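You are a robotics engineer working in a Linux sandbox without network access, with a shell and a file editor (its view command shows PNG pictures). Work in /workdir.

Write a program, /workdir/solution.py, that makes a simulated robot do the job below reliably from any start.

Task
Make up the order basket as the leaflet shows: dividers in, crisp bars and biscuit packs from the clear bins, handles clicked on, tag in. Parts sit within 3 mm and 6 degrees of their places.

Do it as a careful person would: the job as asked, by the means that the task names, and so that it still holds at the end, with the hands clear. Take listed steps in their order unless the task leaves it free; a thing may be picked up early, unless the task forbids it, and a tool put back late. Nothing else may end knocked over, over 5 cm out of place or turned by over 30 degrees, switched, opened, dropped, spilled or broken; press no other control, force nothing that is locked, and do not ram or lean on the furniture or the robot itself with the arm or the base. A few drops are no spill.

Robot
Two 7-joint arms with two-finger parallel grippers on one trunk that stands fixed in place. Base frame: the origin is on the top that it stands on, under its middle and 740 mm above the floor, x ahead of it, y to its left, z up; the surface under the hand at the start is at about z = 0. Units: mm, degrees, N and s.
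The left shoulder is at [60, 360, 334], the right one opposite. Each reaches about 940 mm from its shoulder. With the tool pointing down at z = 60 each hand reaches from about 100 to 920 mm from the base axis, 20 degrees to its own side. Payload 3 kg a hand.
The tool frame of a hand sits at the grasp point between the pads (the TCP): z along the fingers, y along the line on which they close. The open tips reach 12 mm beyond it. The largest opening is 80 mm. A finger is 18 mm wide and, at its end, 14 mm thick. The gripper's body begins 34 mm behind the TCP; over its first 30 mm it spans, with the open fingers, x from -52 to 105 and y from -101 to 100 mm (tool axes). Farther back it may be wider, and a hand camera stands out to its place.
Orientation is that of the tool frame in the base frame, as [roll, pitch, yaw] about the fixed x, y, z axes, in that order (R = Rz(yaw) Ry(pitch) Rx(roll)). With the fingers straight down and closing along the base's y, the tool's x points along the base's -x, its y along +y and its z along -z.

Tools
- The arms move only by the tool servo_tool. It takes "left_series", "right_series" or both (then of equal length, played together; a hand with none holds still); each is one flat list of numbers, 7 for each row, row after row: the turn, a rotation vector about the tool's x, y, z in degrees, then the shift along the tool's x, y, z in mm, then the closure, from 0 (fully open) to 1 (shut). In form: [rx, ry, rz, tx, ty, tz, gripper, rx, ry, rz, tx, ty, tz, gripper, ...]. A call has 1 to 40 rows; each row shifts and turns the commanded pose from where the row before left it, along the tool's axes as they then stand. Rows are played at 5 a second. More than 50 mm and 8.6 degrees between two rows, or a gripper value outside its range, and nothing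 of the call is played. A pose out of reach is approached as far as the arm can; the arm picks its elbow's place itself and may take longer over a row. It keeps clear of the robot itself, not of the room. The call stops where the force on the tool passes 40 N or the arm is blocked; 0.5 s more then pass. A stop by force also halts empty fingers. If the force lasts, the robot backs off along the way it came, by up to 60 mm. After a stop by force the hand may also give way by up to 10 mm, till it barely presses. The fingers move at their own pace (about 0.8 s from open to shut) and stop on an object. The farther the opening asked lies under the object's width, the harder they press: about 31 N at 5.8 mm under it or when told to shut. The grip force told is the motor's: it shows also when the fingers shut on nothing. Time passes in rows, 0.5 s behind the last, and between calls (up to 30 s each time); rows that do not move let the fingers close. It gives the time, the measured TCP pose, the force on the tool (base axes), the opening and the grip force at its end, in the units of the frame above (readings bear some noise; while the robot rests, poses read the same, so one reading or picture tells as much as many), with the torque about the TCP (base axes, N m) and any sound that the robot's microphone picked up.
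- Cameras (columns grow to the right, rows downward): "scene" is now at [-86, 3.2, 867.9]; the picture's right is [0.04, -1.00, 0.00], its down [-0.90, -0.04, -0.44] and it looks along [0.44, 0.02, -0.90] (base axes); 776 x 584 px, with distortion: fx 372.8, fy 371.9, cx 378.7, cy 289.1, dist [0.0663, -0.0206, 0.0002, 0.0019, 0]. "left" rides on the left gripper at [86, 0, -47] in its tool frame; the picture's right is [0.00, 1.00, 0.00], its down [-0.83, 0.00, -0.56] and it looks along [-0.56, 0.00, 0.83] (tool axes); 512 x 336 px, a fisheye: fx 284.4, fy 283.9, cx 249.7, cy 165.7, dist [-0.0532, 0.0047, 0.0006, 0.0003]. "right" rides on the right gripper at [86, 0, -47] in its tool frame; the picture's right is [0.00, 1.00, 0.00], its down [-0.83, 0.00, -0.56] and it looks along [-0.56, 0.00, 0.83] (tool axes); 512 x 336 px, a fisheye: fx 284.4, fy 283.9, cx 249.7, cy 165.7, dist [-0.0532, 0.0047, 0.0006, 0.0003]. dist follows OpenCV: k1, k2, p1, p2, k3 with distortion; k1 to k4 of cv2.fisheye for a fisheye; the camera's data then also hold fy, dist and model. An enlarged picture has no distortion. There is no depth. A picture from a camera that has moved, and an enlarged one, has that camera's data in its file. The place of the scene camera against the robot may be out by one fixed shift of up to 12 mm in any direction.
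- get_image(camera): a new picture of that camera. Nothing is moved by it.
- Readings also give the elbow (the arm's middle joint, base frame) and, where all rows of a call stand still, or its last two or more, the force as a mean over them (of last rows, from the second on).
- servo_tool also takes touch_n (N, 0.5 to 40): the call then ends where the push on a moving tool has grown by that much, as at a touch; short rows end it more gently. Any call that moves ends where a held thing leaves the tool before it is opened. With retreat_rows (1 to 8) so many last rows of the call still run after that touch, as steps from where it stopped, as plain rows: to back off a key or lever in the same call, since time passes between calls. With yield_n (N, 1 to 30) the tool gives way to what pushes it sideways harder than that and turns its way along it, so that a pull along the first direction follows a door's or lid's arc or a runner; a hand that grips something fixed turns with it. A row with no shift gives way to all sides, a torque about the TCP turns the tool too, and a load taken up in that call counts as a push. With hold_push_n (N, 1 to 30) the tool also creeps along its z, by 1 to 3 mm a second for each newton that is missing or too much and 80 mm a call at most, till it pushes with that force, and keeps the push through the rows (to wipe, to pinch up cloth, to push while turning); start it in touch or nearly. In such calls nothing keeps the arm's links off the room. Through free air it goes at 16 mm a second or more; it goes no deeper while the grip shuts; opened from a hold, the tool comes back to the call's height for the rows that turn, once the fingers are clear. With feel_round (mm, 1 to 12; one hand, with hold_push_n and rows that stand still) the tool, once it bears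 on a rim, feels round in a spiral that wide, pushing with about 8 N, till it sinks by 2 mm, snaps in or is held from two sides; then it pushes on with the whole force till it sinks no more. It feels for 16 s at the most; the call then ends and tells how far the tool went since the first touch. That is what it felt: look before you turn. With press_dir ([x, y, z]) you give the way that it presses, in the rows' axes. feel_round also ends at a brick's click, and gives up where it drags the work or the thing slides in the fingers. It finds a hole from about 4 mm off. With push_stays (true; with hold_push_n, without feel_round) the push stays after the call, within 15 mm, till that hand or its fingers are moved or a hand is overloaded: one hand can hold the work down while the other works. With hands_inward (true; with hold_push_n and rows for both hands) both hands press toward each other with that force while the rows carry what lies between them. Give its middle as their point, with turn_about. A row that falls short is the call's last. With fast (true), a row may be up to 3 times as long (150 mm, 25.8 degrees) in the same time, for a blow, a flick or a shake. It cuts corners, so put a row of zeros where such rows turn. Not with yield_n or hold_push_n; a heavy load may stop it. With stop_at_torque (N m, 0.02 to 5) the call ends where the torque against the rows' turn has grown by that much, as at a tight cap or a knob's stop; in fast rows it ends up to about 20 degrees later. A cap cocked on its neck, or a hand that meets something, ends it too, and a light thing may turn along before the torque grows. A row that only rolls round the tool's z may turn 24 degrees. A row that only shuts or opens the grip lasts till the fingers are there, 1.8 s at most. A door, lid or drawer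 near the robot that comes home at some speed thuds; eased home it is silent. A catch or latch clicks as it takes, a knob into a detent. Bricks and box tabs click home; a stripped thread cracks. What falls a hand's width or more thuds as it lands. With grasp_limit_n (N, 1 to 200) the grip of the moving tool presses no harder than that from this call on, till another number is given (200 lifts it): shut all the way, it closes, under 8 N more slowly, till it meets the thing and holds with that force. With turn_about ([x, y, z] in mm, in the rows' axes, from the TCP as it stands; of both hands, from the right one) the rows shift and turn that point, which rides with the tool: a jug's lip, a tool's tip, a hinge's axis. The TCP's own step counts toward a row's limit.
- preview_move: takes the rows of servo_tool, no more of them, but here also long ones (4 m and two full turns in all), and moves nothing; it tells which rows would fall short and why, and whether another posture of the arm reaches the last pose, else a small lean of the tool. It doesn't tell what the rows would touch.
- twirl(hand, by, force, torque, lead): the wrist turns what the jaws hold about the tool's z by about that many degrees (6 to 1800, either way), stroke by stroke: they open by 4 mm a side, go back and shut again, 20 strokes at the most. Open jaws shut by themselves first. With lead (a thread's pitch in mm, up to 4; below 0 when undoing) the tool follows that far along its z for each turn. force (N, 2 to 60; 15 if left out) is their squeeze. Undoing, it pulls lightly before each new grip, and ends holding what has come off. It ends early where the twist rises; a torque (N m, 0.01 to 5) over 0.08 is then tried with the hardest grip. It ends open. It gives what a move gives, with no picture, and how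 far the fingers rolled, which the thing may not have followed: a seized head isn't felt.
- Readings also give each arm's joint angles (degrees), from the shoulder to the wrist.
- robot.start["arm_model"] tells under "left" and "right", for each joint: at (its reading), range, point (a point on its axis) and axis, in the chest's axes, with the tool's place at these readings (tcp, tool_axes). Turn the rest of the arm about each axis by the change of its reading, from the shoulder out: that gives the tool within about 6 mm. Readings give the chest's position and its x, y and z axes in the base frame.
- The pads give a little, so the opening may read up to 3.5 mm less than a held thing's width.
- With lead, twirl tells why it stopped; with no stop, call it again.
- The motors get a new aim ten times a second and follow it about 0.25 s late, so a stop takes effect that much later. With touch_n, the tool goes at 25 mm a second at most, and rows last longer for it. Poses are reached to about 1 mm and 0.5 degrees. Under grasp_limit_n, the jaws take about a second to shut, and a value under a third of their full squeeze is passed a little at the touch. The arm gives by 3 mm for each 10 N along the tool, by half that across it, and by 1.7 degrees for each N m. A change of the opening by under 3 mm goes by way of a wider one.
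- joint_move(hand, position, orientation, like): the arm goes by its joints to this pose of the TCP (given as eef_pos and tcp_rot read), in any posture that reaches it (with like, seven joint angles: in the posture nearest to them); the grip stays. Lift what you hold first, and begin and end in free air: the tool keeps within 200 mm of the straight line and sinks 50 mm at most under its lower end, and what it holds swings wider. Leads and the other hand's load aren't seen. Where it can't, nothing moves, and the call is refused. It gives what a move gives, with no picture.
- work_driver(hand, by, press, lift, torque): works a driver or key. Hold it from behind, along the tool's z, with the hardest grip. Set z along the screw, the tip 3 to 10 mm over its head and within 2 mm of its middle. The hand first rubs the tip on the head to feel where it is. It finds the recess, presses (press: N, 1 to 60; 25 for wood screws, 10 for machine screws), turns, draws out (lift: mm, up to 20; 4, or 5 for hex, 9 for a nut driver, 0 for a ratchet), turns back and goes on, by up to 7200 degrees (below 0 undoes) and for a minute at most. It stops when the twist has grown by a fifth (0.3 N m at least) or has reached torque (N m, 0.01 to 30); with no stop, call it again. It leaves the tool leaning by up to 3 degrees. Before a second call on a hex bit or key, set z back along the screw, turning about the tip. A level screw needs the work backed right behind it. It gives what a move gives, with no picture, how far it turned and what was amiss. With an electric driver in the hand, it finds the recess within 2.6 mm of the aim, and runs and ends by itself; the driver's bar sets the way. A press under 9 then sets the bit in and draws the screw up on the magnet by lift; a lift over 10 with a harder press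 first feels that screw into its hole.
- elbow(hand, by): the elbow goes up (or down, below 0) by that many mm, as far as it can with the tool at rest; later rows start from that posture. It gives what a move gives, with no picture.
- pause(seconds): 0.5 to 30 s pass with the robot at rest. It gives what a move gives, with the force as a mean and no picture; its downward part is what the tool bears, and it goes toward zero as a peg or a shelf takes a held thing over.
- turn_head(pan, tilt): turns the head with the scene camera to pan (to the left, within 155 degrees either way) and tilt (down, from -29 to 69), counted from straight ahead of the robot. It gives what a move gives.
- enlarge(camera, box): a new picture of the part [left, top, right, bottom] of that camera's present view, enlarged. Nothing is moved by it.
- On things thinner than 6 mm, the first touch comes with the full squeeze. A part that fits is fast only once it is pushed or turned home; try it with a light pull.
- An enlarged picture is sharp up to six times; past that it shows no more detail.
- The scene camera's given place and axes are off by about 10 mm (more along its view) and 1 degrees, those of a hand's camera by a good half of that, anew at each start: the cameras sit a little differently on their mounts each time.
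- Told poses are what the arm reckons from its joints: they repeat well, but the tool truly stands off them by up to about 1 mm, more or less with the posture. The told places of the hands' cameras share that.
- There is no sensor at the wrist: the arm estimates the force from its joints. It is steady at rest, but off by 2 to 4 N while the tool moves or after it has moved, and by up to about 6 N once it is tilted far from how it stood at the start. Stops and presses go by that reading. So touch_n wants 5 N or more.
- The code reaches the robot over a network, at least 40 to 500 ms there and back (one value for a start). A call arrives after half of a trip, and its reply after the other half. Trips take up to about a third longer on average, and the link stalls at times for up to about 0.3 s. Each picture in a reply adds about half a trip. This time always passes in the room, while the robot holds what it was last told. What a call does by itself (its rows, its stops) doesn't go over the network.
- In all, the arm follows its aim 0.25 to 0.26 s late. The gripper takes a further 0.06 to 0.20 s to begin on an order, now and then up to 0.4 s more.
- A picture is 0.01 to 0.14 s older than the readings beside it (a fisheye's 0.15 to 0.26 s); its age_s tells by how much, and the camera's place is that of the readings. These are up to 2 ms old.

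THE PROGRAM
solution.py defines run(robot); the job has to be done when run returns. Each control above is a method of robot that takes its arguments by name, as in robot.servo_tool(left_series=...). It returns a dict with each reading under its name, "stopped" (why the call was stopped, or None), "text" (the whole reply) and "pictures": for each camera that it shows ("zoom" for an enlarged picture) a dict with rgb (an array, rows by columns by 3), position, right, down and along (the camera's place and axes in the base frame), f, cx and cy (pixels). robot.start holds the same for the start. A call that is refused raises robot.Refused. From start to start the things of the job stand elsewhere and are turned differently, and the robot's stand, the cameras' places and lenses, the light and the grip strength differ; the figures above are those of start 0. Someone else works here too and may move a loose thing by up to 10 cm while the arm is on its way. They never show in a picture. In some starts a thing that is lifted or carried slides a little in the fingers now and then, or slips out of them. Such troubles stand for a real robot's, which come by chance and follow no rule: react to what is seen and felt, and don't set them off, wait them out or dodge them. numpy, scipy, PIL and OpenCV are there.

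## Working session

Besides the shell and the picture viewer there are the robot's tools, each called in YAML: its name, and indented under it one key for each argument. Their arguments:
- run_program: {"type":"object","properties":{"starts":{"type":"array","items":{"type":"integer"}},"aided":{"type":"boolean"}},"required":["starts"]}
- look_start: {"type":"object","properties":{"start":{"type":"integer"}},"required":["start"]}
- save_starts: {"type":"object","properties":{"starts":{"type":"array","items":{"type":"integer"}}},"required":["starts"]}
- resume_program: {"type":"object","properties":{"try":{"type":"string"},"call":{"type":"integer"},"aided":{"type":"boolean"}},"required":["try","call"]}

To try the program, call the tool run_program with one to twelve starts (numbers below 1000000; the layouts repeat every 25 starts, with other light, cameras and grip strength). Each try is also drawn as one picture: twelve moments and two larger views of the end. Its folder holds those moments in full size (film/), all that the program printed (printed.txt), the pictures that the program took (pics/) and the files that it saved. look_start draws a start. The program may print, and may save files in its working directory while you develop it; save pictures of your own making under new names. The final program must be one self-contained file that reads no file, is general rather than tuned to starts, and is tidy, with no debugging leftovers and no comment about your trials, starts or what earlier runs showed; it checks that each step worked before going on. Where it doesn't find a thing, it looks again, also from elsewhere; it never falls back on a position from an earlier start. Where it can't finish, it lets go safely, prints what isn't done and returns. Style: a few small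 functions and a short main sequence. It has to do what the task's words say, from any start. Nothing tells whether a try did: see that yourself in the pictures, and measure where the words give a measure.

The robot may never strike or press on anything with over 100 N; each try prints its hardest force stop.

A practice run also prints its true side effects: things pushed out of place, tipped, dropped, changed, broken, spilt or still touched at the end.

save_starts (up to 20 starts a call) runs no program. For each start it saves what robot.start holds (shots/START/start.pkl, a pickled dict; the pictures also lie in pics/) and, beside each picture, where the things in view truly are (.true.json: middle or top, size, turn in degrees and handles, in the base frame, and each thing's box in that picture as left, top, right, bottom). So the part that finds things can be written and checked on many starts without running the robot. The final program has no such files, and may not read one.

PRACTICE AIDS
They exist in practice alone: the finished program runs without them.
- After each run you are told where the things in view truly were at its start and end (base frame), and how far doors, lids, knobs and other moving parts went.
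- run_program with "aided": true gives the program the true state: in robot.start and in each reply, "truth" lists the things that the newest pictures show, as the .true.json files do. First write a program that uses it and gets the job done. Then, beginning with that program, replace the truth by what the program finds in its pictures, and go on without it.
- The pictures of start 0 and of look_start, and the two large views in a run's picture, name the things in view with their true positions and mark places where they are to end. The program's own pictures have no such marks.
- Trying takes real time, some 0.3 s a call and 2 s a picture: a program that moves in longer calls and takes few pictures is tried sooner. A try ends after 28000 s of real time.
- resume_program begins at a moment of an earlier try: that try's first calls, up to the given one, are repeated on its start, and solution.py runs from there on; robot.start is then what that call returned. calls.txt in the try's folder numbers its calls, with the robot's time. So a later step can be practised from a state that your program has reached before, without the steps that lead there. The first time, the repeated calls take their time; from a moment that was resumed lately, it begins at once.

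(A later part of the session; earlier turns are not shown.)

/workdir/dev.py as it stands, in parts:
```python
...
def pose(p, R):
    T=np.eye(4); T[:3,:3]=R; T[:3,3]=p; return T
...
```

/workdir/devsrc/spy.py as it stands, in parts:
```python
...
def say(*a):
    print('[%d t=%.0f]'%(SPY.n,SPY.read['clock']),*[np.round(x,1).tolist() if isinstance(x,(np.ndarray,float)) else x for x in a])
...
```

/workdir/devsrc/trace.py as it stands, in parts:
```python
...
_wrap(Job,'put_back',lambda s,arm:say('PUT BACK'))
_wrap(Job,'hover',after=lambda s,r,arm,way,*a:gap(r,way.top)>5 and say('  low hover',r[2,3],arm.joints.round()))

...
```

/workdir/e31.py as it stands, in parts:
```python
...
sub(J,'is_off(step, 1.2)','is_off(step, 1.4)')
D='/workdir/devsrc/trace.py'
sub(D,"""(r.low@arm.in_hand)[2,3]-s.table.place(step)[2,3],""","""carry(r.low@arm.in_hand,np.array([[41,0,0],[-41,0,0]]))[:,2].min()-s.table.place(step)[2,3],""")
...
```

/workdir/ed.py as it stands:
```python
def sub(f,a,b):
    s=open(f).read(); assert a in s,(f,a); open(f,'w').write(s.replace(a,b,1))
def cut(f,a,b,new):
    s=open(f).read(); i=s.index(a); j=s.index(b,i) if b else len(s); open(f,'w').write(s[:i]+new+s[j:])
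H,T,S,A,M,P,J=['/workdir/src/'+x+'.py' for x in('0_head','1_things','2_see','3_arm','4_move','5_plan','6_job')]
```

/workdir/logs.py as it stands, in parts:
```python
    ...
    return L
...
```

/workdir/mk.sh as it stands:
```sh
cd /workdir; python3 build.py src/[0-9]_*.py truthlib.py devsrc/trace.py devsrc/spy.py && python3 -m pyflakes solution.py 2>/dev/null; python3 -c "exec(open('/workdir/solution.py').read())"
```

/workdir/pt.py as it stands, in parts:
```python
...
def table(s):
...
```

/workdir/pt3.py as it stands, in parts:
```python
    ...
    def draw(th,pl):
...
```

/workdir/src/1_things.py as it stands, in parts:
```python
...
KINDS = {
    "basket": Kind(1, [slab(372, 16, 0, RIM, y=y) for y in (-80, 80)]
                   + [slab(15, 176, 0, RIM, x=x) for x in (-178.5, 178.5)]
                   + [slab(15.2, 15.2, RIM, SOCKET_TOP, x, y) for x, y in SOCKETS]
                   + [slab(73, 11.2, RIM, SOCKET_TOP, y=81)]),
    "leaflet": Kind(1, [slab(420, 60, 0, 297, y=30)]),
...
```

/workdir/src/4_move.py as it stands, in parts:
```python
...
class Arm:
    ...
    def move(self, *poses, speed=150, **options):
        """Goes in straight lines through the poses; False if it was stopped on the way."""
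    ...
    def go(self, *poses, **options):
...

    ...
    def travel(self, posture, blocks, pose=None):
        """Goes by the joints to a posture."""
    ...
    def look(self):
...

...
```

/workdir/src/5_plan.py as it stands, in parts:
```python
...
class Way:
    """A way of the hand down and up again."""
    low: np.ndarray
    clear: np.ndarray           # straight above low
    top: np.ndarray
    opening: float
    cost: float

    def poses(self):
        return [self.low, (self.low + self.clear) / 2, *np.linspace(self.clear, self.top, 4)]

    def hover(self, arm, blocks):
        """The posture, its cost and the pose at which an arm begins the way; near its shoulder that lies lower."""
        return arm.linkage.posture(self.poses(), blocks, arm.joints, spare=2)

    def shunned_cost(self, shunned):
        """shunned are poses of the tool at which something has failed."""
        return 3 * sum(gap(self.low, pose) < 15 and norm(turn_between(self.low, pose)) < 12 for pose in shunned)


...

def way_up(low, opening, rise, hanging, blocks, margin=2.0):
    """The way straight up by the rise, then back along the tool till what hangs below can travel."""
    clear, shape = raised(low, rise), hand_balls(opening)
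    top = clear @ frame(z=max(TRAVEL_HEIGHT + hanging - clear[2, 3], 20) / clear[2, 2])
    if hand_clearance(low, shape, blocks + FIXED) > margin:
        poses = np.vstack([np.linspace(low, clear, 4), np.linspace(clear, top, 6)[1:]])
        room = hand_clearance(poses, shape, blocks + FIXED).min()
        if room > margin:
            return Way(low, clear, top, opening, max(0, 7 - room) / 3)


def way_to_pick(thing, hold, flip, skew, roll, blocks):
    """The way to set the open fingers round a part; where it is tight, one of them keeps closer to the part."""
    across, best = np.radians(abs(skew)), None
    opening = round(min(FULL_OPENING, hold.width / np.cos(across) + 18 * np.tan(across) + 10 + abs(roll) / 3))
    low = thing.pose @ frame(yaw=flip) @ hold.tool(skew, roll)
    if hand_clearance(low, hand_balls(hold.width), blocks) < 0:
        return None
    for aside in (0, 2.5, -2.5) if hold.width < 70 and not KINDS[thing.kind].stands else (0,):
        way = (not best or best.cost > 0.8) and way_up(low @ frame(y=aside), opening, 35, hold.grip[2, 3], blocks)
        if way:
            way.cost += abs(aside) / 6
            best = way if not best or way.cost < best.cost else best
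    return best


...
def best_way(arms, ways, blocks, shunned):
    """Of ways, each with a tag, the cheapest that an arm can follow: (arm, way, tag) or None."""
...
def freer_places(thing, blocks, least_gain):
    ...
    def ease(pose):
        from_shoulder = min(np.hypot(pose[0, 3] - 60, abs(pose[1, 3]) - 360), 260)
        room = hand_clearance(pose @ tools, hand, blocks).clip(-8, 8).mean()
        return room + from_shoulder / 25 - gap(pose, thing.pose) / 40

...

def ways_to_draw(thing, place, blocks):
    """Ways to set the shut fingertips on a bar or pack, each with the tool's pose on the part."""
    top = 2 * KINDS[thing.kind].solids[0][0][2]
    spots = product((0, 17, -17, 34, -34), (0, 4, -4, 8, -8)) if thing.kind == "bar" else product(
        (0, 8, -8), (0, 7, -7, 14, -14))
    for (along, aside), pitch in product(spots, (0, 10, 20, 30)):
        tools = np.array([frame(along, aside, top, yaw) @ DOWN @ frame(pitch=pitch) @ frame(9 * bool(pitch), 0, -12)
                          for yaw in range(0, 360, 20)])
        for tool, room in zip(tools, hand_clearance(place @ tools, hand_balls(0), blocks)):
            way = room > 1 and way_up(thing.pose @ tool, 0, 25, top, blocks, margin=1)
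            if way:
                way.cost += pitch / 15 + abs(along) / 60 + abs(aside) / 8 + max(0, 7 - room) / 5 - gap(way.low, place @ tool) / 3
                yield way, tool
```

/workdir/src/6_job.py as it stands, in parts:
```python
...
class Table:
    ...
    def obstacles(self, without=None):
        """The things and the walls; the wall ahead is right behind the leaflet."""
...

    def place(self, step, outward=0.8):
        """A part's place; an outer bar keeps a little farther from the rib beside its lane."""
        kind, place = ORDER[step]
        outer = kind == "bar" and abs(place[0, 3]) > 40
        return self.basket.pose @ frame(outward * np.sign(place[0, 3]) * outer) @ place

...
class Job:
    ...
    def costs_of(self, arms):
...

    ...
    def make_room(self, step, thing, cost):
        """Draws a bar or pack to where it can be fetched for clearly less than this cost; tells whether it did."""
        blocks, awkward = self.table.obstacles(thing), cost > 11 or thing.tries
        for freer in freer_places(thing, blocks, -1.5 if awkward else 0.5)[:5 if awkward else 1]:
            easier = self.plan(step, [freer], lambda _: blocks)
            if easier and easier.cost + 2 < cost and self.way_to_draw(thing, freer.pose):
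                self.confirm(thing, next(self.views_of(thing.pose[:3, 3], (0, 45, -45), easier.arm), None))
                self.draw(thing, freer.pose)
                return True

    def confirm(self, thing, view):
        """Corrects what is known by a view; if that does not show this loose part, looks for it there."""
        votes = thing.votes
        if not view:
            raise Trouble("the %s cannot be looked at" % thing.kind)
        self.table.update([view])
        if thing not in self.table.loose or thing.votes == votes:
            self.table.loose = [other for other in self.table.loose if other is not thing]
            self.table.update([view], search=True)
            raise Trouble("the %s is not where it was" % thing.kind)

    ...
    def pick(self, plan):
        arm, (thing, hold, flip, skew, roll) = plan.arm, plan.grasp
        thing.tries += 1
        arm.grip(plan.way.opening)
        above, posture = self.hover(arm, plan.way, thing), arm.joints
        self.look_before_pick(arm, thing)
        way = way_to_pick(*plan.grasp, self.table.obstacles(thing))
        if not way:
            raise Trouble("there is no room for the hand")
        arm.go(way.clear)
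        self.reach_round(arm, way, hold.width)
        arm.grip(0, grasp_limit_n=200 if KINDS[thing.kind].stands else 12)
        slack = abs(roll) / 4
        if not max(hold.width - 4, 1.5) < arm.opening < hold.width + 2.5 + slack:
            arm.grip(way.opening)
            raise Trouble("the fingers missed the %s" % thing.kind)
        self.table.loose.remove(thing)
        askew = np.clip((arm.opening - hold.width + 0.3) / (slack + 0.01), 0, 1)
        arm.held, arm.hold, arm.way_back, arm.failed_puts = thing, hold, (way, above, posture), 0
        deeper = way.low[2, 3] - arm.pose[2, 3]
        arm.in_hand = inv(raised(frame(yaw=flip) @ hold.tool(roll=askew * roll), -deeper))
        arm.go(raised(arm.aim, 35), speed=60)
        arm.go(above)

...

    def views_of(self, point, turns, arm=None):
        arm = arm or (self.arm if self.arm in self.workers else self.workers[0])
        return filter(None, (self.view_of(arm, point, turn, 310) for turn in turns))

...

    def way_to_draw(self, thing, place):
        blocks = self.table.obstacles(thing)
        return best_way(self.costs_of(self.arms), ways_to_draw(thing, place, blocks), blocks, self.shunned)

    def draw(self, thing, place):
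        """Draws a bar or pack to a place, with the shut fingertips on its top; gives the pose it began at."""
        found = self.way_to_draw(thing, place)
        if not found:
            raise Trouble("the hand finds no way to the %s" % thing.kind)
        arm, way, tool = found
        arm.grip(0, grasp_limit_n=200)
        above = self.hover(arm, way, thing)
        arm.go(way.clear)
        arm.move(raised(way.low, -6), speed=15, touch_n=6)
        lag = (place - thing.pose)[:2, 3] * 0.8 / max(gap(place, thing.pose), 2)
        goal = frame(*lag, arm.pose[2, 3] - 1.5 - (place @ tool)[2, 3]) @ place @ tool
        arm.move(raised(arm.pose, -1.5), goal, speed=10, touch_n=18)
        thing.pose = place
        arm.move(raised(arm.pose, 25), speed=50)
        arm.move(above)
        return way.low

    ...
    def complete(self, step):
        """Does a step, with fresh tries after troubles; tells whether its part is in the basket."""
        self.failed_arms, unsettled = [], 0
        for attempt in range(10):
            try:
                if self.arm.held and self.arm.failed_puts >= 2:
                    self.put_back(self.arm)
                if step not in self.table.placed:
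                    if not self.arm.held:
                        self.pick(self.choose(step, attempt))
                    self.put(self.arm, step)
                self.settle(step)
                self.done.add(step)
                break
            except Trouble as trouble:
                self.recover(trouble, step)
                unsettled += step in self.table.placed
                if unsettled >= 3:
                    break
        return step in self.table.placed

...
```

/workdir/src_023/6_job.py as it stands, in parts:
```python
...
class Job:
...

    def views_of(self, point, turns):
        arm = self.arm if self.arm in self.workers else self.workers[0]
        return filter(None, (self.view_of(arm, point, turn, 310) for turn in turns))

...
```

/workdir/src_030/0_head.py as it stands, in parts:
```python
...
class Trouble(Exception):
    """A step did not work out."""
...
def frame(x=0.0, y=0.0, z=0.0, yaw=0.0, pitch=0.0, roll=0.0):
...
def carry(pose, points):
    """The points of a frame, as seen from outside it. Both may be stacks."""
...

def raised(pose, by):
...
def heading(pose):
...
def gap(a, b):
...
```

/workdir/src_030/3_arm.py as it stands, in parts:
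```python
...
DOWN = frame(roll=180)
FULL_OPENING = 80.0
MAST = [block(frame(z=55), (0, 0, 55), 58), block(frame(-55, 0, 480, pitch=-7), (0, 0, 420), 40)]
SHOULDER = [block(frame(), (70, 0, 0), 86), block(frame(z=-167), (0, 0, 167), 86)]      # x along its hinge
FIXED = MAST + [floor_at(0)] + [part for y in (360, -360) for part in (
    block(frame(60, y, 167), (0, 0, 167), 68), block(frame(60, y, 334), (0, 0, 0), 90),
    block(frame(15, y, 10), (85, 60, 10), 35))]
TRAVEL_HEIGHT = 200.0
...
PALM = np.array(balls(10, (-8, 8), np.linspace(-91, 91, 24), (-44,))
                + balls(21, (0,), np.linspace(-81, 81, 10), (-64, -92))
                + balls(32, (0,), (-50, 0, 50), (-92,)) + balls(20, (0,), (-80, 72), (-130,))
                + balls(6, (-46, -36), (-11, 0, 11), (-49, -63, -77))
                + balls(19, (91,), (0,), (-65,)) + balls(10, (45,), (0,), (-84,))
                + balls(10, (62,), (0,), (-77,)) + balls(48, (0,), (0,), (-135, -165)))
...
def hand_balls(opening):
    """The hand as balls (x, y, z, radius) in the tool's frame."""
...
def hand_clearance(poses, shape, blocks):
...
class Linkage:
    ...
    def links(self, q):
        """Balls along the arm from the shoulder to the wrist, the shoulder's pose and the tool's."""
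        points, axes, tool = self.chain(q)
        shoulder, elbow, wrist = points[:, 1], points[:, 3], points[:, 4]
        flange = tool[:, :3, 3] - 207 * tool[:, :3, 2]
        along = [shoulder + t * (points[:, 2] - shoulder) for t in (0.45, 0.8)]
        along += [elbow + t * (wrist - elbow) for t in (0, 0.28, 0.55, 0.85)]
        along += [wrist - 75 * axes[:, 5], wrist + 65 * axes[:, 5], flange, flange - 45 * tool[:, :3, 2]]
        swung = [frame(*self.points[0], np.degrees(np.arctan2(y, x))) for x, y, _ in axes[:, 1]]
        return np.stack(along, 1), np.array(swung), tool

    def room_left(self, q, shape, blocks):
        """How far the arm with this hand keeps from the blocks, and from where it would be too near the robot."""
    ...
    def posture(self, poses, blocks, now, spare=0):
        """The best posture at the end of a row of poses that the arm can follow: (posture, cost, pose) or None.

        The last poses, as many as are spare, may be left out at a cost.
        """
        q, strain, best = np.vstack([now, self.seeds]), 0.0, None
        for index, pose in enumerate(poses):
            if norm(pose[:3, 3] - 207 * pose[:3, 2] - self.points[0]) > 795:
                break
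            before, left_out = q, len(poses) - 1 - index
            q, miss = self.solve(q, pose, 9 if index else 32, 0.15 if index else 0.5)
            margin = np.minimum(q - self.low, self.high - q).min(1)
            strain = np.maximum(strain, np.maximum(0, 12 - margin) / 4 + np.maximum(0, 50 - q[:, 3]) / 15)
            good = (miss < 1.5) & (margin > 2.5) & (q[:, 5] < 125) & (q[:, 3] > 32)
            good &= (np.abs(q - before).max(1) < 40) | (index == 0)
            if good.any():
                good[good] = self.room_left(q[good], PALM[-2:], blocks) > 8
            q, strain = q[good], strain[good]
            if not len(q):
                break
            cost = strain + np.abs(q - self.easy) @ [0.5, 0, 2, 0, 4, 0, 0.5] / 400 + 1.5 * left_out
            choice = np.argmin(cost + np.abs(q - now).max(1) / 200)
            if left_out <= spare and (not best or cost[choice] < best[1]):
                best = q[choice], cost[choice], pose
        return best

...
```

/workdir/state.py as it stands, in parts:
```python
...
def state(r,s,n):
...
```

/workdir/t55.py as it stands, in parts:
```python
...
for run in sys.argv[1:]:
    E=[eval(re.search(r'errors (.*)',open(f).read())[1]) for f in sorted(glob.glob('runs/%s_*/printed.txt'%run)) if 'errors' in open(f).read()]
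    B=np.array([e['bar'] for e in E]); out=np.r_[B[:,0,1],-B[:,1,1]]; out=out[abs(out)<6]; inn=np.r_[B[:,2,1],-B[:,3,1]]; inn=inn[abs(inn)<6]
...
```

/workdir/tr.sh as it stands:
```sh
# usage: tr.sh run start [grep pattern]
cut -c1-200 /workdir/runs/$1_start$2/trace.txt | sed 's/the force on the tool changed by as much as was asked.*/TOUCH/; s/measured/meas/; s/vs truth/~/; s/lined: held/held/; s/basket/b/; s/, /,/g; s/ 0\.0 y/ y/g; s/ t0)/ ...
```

```bash
cd /workdir && python3 t55.py 031; cat t52.py; for s in 500 501 505 511 512 513 514 515 516 517 522 523; do echo $s $(grep -A1 "lined" runs/031_start$s/trace.txt | grep -B1 "measured bar" | grep -v "^--" | sed -E 's/.*(fall [-0-9]+ tilt [0-9]+).*/\1/; s/.*measured bar [A-Za-z]+ [0-9./]+ (\[[^]]*\]).*/\1;/' | tr -d ',' ) ; done
```

```text
import re,glob,ast,numpy as np,sys
np.set_printoptions(precision=1,suppress=True,linewidth=200)
R={k:[] for k in range(2,10)}
for d in sorted(sum((glob.glob('runs/%s_start*'%a) for a in sys.argv[1:]),[])):
    t=open(d+'/trace.txt').read(); m=re.search(r'^errors (.*)',t,re.M)
    if not m or 'score OK' not in t and 'basket is made' not in t: continue
    E=ast.literal_eval(m[1]); e=dict(zip(range(2,10),E['bar']+E['milk']+E['peach']))
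    for k in R:
        i=re.findall(r'inspected %d (\[\[.*\]\])'%k,t)
        if i: R[k].append([*np.median(ast.literal_eval(i[-1]),0),e[k][0],e[k][1],e[k][3],int(d.split('start')[1])])
for k,r in R.items():
    r=np.array(r); d=r[:,:3]-r[:,3:6]
    print(k,'true mean',r[:,3:6].mean(0),'sd',r[:,3:6].std(0),'| meas-true mean',d.mean(0),'sd',d.std(0),'| worst',r[np.hypot(r[:,3],r[:,4]).argmax()])
500 fall 10 tilt 24 [0.0 0.0 0.0]; fall 6 tilt 30 [4.7 -0.8 -0.1]; fall 0 tilt 12 [1.6 1.7 -0.1]; fall 0 tilt 12 [2.6 1.3 -0.1];
501 fall 8 tilt 30 [-0.8 2.1 -0.1]; fall 8 tilt 30 [-6.0 -0.3 0.0]; fall 0 tilt 12 [-3.0 0.5 -0.0]; fall -0 tilt 24 [2.7 0.5 -0.1];
505 fall 6 tilt 30 [0.0 0.0 0.0]; fall 2 tilt 30 [6.2 -1.4 -0.1]; fall 2 tilt 12 [0.0 0.0 0.0]; fall -0 tilt 18 [1.7 -2.0 -0.1];
511 fall 6 tilt 30 [-4.1 0.3 -0.1]; fall 12 tilt 24 [3.7 -2.6 0.1]; fall 4 tilt 30 [-3.6 -0.8 -0.1]; fall 2 tilt 30 [-2.3 -2.3 0.0];
512 fall 20 tilt 18 [0.0 -0.0 0.0]; fall 2 tilt 30 [-3.2 -0.7 0.1]; fall 2 tilt 18 [0.0 -0.0 0.0]; fall -0 tilt 18 [-3.6 -0.3 -0.0];
513 fall 24 tilt 30 [-6.7 -0.2 0.1]; fall 20 tilt 30 [-4.2 -0.7 -0.0]; fall -0 tilt 12 [-2.3 0.5 0.1]; fall 6 tilt 30 [-3.9 -3.0 0.0];
514 fall 6 tilt 30 [0.0 0.0 0.0]; fall 10 tilt 24 [-5.4 -0.6 0.1]; fall 2 tilt 24 [0.0 -0.0 0.0]; fall 0 tilt 12 [-0.5 -2.1 -0.0];
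515 fall 4 tilt 30 [-1.2 2.5 -0.2]; fall 8 tilt 30 [-0.0 0.0 0.0]; fall 0 tilt 12 [-2.2 0.1 -0.1];
516 fall 8 tilt 30 [-5.2 1.8 -0.1]; fall 34 tilt 24 [9.3 1.9 -0.0]; fall 4 tilt 30 [-1.4 -0.5 0.1];
517 fall 4 tilt 30 [-1.9 -1.7 -0.2]; fall 12 tilt 24 [-6.4 0.5 0.0]; fall 2 tilt 30 [-5.3 0.6 -0.3]; fall 2 tilt 30 [-1.1 0.9 -0.1];
522 fall 10 tilt 24 [2.4 0.6 0.0]; fall 6 tilt 30 [4.6 -0.2 0.0]; fall -0 tilt 18 [-0.0 0.0 0.0]; fall -0 tilt 12 [-2.7 0.7 -0.1];
523 fall 28 tilt 12 [-2.6 0.1 -0.2]; fall 8 tilt 30 [-2.6 -0.8 0.0]; fall 0 tilt 12 [-3.3 1.6 -0.1];Traceback (most recent call last):
  File "/workdir/t55.py", line 5, in <module>
    B=np.array([e['bar'] for e in E]); out=np.r_[B[:,0,1],-B[:,1,1]]; out=out[abs(out)<6]; inn=np.r_[B[:,2,1],-B[:,3,1]]; inn=inn[abs(inn)<6]
                                                 ~^^^^^^^
IndexError: too many indices for array: array is 1-dimensional, but 3 were indexed
```

```bash
cd /workdir && sed -i 's/printed.txt/trace.txt/' t55.py && python3 t55.py 030 031; python3 t52.py 031; sh tr.sh 031 500 'meas bar' | head -5
```

```text
030 outer outward [-2.3 -2.3 -2.1 -2.  -1.3 -1.3 -1.3 -1.3 -1.3 -1.2 -1.2 -1.1 -0.7 -0.3 -0.2 -0.2  0.1  0.5  0.7  0.7  0.8  1.1] mean -0.74 sd 1.03
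  inner outward -0.04 sd 0.95 along sd 0.92
  packs [1.3 1.4 1.4 1.5 1.6 1.6 2.  2.  2.1 2.2 2.2 2.4] [-0.1 -0.1  0.  -0.2] [0.9 0.9 0.  0.9]
031 outer outward [-1.1 -1.  -0.3 -0.2 -0.2 -0.2 -0.2 -0.2 -0.1  0.2  0.7  0.7  0.7  0.7  0.8  0.8  0.8  0.8  1.2  1.6  1.7  1.7  1.8  2.7] mean 0.56 sd 0.91
  inner outward -0.29 sd 0.91 along sd 0.78
  packs [1.6 1.6 1.6 1.6 1.7 1.7 1.8 1.8 1.8 1.9 2.4 2.4] [-0.2 -0.4  0.  -0.1] [0.8 1.  0.  0.8]
2 true mean [-0.7  0.4  0.4] sd [0.4 0.8 0.9] | meas-true mean [ 0.3 -0.3 -0.3] sd [0.4 0.6 0.6] | worst [ -0.2   0.9   0.6  -0.    1.7   0.1 517. ]
3 true mean [ 0.2 -0.7  0.1] sd [0.5 1.  0.6] | meas-true mean [-0.   0.6  0. ] sd [0.6 0.6 0.6] | worst [  0.2  -1.   -0.7   0.9  -2.7  -0.1 500. ]
4 true mean [ 0.3 -0.1 -0.2] sd [0.7 0.6 0.8] | meas-true mean [0.1 0.6 0.3] sd [0.3 0.4 0.9] | worst [  1.1   0.1  -0.2   1.3  -0.7  -0.1 500. ]
5 true mean [-0.1  0.4  0. ] sd [0.6 1.  0.7] | meas-true mean [ 0.1 -0.1  0.3] sd [0.3 0.6 0.6] | worst [  0.8   0.9  -0.2   0.6   1.8  -0.1 505. ]
6 true mean [-0.1 -0.5  0.2] sd [0.7 1.2 0.6] | meas-true mean [0.1 0.3 0.2] sd [0.5 0.5 0.8] | worst [  0.1  -0.8   0.2   0.4  -1.8  -0.1 505. ]
7 true mean [ 0.1 -0.9  0.1] sd [0.7 0.8 0.9] | meas-true mean [0.  0.7 0. ] sd [0.4 0.6 1. ] | worst [  1.1  -1.4   1.9   1.   -2.2   1.  514. ]
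8 true mean [-0.6  0.  -0.3] sd [0.7 0.7 0.6] | meas-true mean [ 0.5 -0.3  0.2] sd [0.5 0.5 0.6] | worst [ -1.1  -0.4  -1.   -2.3   0.6  -1.1 523. ]
9 true mean [-0.2 -0.2 -0.2] sd [0.7 0.8 0.9] | meas-true mean [ 0.1 -0.1 -0.1] sd [0.6 0.6 0.4] | worst [ -1.1  -0.1   0.2  -1.6   0.5   0.9 512. ]
[132 t=313]   meas bar False 0.67/0.79/0.77 [0.0,0.0,0.0] yaw 0.0 ~ (-2.5 -1.0 y0.5) b 0.73/0.76/0.71 (0.1 -0.0 y-0.5)
[134 t=316]   meas bar True 1.00/0.85/0.84 [2.8,1.8,-0.3] yaw -0.7 ~ (-0.1 0.8 -0.3 y-0.2) b 0.67/0.85/0.67 (0.1 -0.3 y-0.4)
[142 t=333]   meas bar True 1.00/0.96/0.88 [-1.6,-2.0,-0.3] yaw 0.5 ~ (-0.2 0.5 -0.3 y0.0) b 0.56/0.71/0.56 (-0.4 -0.2 y-0.5)
[150 t=350]   meas bar True 0.84/0.74/0.71 [-1.7,-0.4,-0.3] yaw -0.3 ~ (-0.9 -0.6 -0.3 y0.5) b 0.79/0.89/0.88 (0.2 -0.5 y-0.3)
[172 t=406]   meas bar True 0.82/0.75/0.73 [4.7,-0.8,-0.1] yaw 0.7 ~ (0.6 -0.5 -0.1 y0.4) b 0.76/0.79/0.75 (-0.3 0.2 y-0.4)
```

```bash
cd /workdir && cat > e32.py <<'EOF'
from ed import *
sub(J,'outward=0.8','outward=0.4')
cut(P,'    top: np.ndarray\n','    def shunned_cost','''    tops: list                  # where it may begin and end, high enough to travel
    opening: float
    cost: float

    def hover(self, arm, blocks):
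        """The posture, its cost and the pose at which an arm begins the way, or None."""
        found = (arm.linkage.posture([self.low, (self.low + self.clear) / 2, *np.linspace(self.clear, top, 4)],
                                     blocks, arm.joints, spare=2) for top in self.tops)
        return min(filter(None, found), key=lambda entry: entry[1], default=None)

''')
cut(P,'def way_up','def way_to_pick','''def from_shoulder(pose):
    """The level step from the nearer shoulder to a pose."""
    return pose[:2, 3] - (60, np.copysign(360, pose[1, 3]))


def way_up(low, opening, rise, hanging, blocks, margin=2.0):
    """The way straight up by the rise, then back along the tool till what hangs below can travel.

    Close to a shoulder, where the arm cannot fold enough, the way may also slant outward.
    """
    clear, shape, blocks = raised(low, rise), hand_balls(opening), blocks + FIXED
    if hand_clearance(low, shape, blocks) <= margin:
        return None
    top = clear @ frame(z=max(TRAVEL_HEIGHT + hanging - clear[2, 3], 20) / clear[2, 2])
    wrist = from_shoulder(top @ frame(z=-WRIST))
    tops = [top] + [frame(*wrist * min(260 - norm(wrist), 90) / norm(wrist)) @ top] * bool(norm(wrist) < 230)
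    rooms = [hand_clearance(np.vstack([np.linspace(low, clear, 4), np.linspace(clear, top, 6)[1:]]), shape, blocks).min()
             for top in tops]
    if rooms[0] > margin:
        tops = [top for top, room in zip(tops, rooms) if room > min(rooms[0] - 0.5, 7)]
        return Way(low, clear, tops, opening, max(0, 7 - rooms[0]) / 3)


''')
sub(P,'''        from_shoulder = min(np.hypot(pose[0, 3] - 60, abs(pose[1, 3]) - 360), 260)
''','')
sub(P,'room + from_shoulder / 25','room + min(norm(from_shoulder(pose)), 260) / 25')
sub(A,'FULL_OPENING = 80.0\n','FULL_OPENING = 80.0\nWRIST = 207.0               # behind the TCP\n')
sub(A,'- 207 * tool','- WRIST * tool'); sub(A,'- 207 * pose','- WRIST * pose')
cut(A,'            if good.any():','            cost = strain','''            q, strain = q[good], strain[good]
            room = self.room_left(q, PALM[-2:], blocks) if len(q) else strain
            q, strain = q[room > 8], np.maximum(strain, (25 - room) / 6)[room > 8]
            if not len(q):
                break
''')
sub(J,'''                self.confirm(thing, next(self.views_of(thing.pose[:3, 3], (0, 45, -45), easier.arm), None))
''','')
sub(J,'''        if not view:
            raise Trouble("the %s cannot be looked at" % thing.kind)
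''','')
sub(J,'''    def views_of(self, point, turns, arm=None):
        arm = arm or (self.arm if self.arm in self.workers else self.workers[0])
''','''    def views_of(self, point, turns):
        arm = self.arm if self.arm in self.workers else self.workers[0]
''')
cut(J,'        arm.go(way.clear)\n        arm.move(raised(way.low, -6)','        thing.pose = place','''        if thing in self.table.loose and arm in self.workers:
            self.confirm(thing, arm.look())
        low = thing.pose @ tool
        arm.go(raised(low, 25))
        arm.move(raised(low, -6), speed=15, touch_n=6)
        pressed = raised(arm.pose, -1.5)
        if thing.kind == "bar" and arm.pose[2, 3] > low[2, 3] + 6:
            stroke = [frame(*place[:2, 0] * along, -deeper) @ pressed for along, deeper in ((8, 1), (-8, 2))]
        else:
            lag = (place - thing.pose)[:2, 3] * 0.8 / max(gap(place, thing.pose), 2)
            stroke = [frame(*lag, pressed[2, 3] - (place @ tool)[2, 3]) @ place @ tool]
        arm.move(pressed, *stroke, speed=10, touch_n=18)
''')
sub(J,'''        """Draws a bar or pack to a place, with the shut fingertips on its top; gives the pose it began at."""
''','''        """Draws a bar or pack to a place, with the shut fingertips on its top; gives the pose it began at.

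        A bar that is met too high rides on a rib: rubbed lengthwise, it sinks into its lane.
        """
''')
sub(J,'for attempt in range(10):','for attempt in range(12):')
D='/workdir/devsrc/trace.py'
sub(D,"gap(r,way.top)>5 and say('  low hover',r[2,3],","gap(r,way.tops[0])>5 and say('  low hover',r[2,3],'slant',float(norm((r-way.low)[:2,3])),")
EOF
python3 e32.py && sh mk.sh && cat > t53.py <<'EOF'
from state import *
job,l=state(31,515,319); T=job.table; th=T.placed[7]; pl=T.place(7); blocks=T.obstacles(th)
t0=time.time(); f=job.way_to_draw(th,pl); print(f and (f[0].side,f[1].cost,f[1].hover(f[0],blocks)),time.time()-t0)
W=list(ways_to_draw(th,pl,blocks)); print(len(W),sum(bool(w.hover(job.arms[0],blocks)) for w,t in W))
EOF
OMP_NUM_THREADS=1 python3 t53.py
```

```text
('right', np.float64(-1.3614967170856724), (array([-118.74,   22.37,   93.9 ,  159.35,  152.28,  -29.85,  -91.41]), np.float64(7.93135966370096), array([[  -0.05,    1.  ,   -0.01,  240.04],
       [   0.98,    0.05,    0.17, -446.81],
       [   0.17,    0.  ,   -0.98,  125.03],
       [   0.  ,    0.  ,    0.  ,    1.  ]]))) 6.3144848346710205
163 4
```

```bash
cd /workdir && cat > t56.py <<'EOF'
from state import *
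job,l=state(31,515,319); T=job.table; th=T.placed[7]; place=T.place(7); blocks=T.obstacles(th); a=job.arms[0]; top=30
out=[]
for along,aside,pitch,roll in product((0,8,-8),(0,7,-7,14,-14),(-20,-10,0,10,20,30,40),(0,10,-10)):
    tools=np.array([frame(along,aside,top,yaw)@DOWN@frame(pitch=pitch,roll=roll)@frame(9*np.sign(pitch),0,-12) for yaw in range(0,360,20)])
    for tool,room in zip(tools,hand_clearance(place@tools,hand_balls(0),blocks)):
        w=room>1 and way_up(th.pose@tool,0,25,top,blocks,margin=1)
        h=w and w.hover(a,blocks)
        if h: out.append((round(h[1],1),round(w.cost,1),along,aside,pitch,roll,round(heading(w.low)),round(h[2][2,3])))
for o in sorted(out)[:30]: print(*o)
print(len(out))
EOF
OMP_NUM_THREADS=1 python3 t56.py
```

```text
5.9 0.0 8 0 -10 10 113 125
5.9 1.4 0 14 -10 10 -67 125
6.0 1.8 0 7 -10 10 -67 125
6.1 1.4 8 -7 -10 10 113 125
6.1 1.4 8 14 -10 10 -67 125
6.1 1.6 8 7 -10 10 -67 125
6.2 1.3 -8 14 -10 10 -67 125
6.2 1.9 8 0 -10 -10 13 125
6.4 0.0 8 0 10 -10 -67 125
6.4 1.4 8 14 10 -10 113 125
6.6 1.6 -8 -7 0 -10 -27 124
6.6 1.6 8 7 10 -10 113 125
6.7 1.5 -8 14 0 -10 -27 124
6.7 1.9 8 14 10 10 -167 125
6.8 0.0 8 14 -10 0 -87 125
6.8 1.5 -8 0 0 -10 -27 124
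7.0 0.9 -8 14 0 -10 -7 124
7.0 1.8 8 14 0 -10 -7 124
7.1 1.3 0 14 0 -10 -7 124
7.2 0.0 -8 7 -10 0 -67 125
7.2 0.0 -8 14 -10 0 -67 125
7.2 0.0 0 14 -10 0 -67 125
7.2 1.0 8 14 10 0 93 125
7.2 1.4 8 -7 10 -10 -67 125
7.2 1.9 -8 7 -10 10 -67 125
7.2 1.9 8 7 10 10 -167 125
7.3 0.0 0 7 -10 0 -67 125
7.3 0.0 8 14 -10 0 -67 125
7.3 1.5 0 14 10 10 -167 125
7.3 1.7 8 0 -10 0 -67 125
41
```

```bash
cd /workdir && cat > e33.py <<'EOF'
from ed import *
cut(P,'def ways_to_draw',None,'''def ways_to_draw(thing, place, blocks, leans):
    """Ways to set the shut fingertips on a bar or pack, each with the tool's pose on the part."""
    top = 2 * KINDS[thing.kind].solids[0][0][2]
    spots = product((0, 17, -17, 34, -34), (0, 4, -4, 8, -8)) if thing.kind == "bar" else product(
        (0, 8, -8), (0, 7, -7, 14, -14))
    for (along, aside), (pitch, roll) in product(spots, leans):
        tip = DOWN @ frame(pitch=pitch, roll=roll) @ frame(9 * np.sign(pitch), -7 * np.sign(roll), -12)
        tools = [frame(along, aside, top, yaw) for yaw in range(0, 360, 20)] @ tip
        for tool, room in zip(tools, hand_clearance(place @ tools, hand_balls(0), blocks)):
            way = room > 1 and way_up(thing.pose @ tool, 0, 25, top, blocks, margin=1)
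            if way:
                way.cost += np.hypot(pitch, roll) / 15 + abs(along) / 60 + abs(aside) / 8 + max(0, 7 - room) / 5
                way.cost -= gap(way.low, place @ tool) / 3
                yield way, tool
''')
cut(J,'    def way_to_draw','    def draw(self','''    def way_to_draw(self, thing, place):
        """The best way with the hand upright or leaning back; failing that, leaning to any side."""
        blocks, arms = self.table.obstacles(thing), self.costs_of(self.arms)
        for leans in (product((0, 10, 20, 30), (0,)), product((-10, 0, 10, 20), (0, 10, -10))):
            found = best_way(arms, ways_to_draw(thing, place, blocks, leans), blocks, self.shunned)
            if found:
                return found

''')
EOF
python3 e33.py && sh mk.sh && python3 - <<'EOF'
from vlib import *
for p,r in ((10,0),(-10,0),(0,10),(0,-10),(20,10)):
    tip = DOWN @ frame(pitch=p, roll=r) @ frame(9 * np.sign(p), -7 * np.sign(r), -12)
    c=carry(tip,np.array([[x,y,12] for x in(-9,9) for y in(-7,7)])); print(p,r,c[c[:,2].argmin()],c[:,2])
    c=carry(tip,hand_balls(0)[len(PALM):,:3]); print('   balls',(c[:,2]-4.5).min())
EOF
export OMP_NUM_THREADS=1; (timeout 570 python3 pt3.py 13 16 17 > o1.txt 2>&1 &  timeout 570 python3 pt3.py 15 23 0 1 > o2.txt 2>&1; wait); cat o1.txt o2.txt
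```

```text
10 0 [ 0.  7. -0.] [-0.    0.    3.13  3.13]
   balls 0.6262275992226556
-10 0 [ 0.  7. -0.] [ 3.13  3.13 -0.    0.  ]
   balls 0.6262275992226556
0 10 [-9.  0.  0.] [2.43 0.   2.43 0.  ]
   balls -0.589309644445855
0 -10 [-9.  0.  0.] [0.   2.43 0.   2.43]
   balls -0.589309644445855
20 10 [0. 0. 0.] [2.28 0.   8.44 6.16]
   balls 0.542927442595527
13 dR 3|dR 4|bR 13 (x45 p15 t30 f26) [27s]|bR 14 (x-45 p15 t-30 f6) [22s]|ROOM[ 324. -124.][ -0. -26.] bR 5 (x0 p0 t30 f2) [30s]|bR 8 (x-45 p30 t12 f2) [24s]|mR 7|mR 10|pR 8|pR 11|hR 4|hR 4|tR 5 129s
16 dR 3|dR 4|bR 13 (x-45 p30 t-18 f16) [62s]|bR 13 (x-45 p15 t-30 f6) [23s]|bR 5 (x0 p0 t30 f2)|ROOM[  37. -164.][-18.  26.] bR 14 (x0 p0 t30 f0) [104s]|mR 7|mR 9|ROOM[ 256. -768.][18. 26.] pR 8|pR 11 [22s]|hR 4|hR 4|tR 5 238s
17 dR 3|dR 2|bR 10 (x45 p0 t-24 f10)|bR 8 (x45 p0 t-24 f12)|bR 5 (x0 p0 t-24 f0)|ROOM[285. -91.][-0. 26.] bR 3 (x20 p0 t-30 f-0) [25s]|mR 6|mR 8|pR 6|ROOM[ 139. -516.][ 36. -26.] pR 9 [25s]|hR 2|hR 3|tR 2 89s
15 dR 3|dR 1|bR 13 (x-45 p30 t-18 f16) [30s]|bR 9 (x45 p0 t24 f10)|bR 4 (x20 p0 t30 f-0)|ROOM[ 274. -261.][  0. -26.] bR 5 (x-45 p15 t12 f0) [40s]|mR 9|ROOM[ 293. -807.][36. 26.] mR 13|pR 4|pR 5|hR 3|hR 2|tR 2 114s
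23 dR 2|dR 3|bR 7 (x45 p0 t-24 f12)|bR 9 (x45 p0 t-24 f12)|bR 5 (x20 p0 t-30 f-0) [26s]|bR 9 (x45 p15 t24 f0) [16s]|ROOM[ 353. -569.][ -0. -26.] mR 5|mR 9|pR 9|pR 10|hR 2|hR 3|tR 1 88s
0 dR 0|dR 0|bR 8 (x45 p0 t-24 f12)|bL 8 (x-45 p15 t-30 f6)|bL 3 (x-45 p15 t12 f0)|bL 5 (x-20 p15 t12 f-0) [15s]|mL 6|ROOM[95.  9.][-36.  26.] mR 10|pR 4|pR 8|hR 0|hL 1|tL 0 74s
1 dR 0|dR 0|bL 8 (x45 p0 t24 f12)|bL 7 (x-45 p15 t30 f6)|ROOM[297. 402.][-0. 14.] bL 4 (x-45 p15 t-12 f0) [54s]|ROOM[396. 626.][18. 26.] bL 3 (x20 p0 t-18 f-0) [15s]|mR 5|mR 8|pR 4|ROOM[  99. -196.][-36.  26.] pL 5|hR 1|hL 1|tL 0 98s
```

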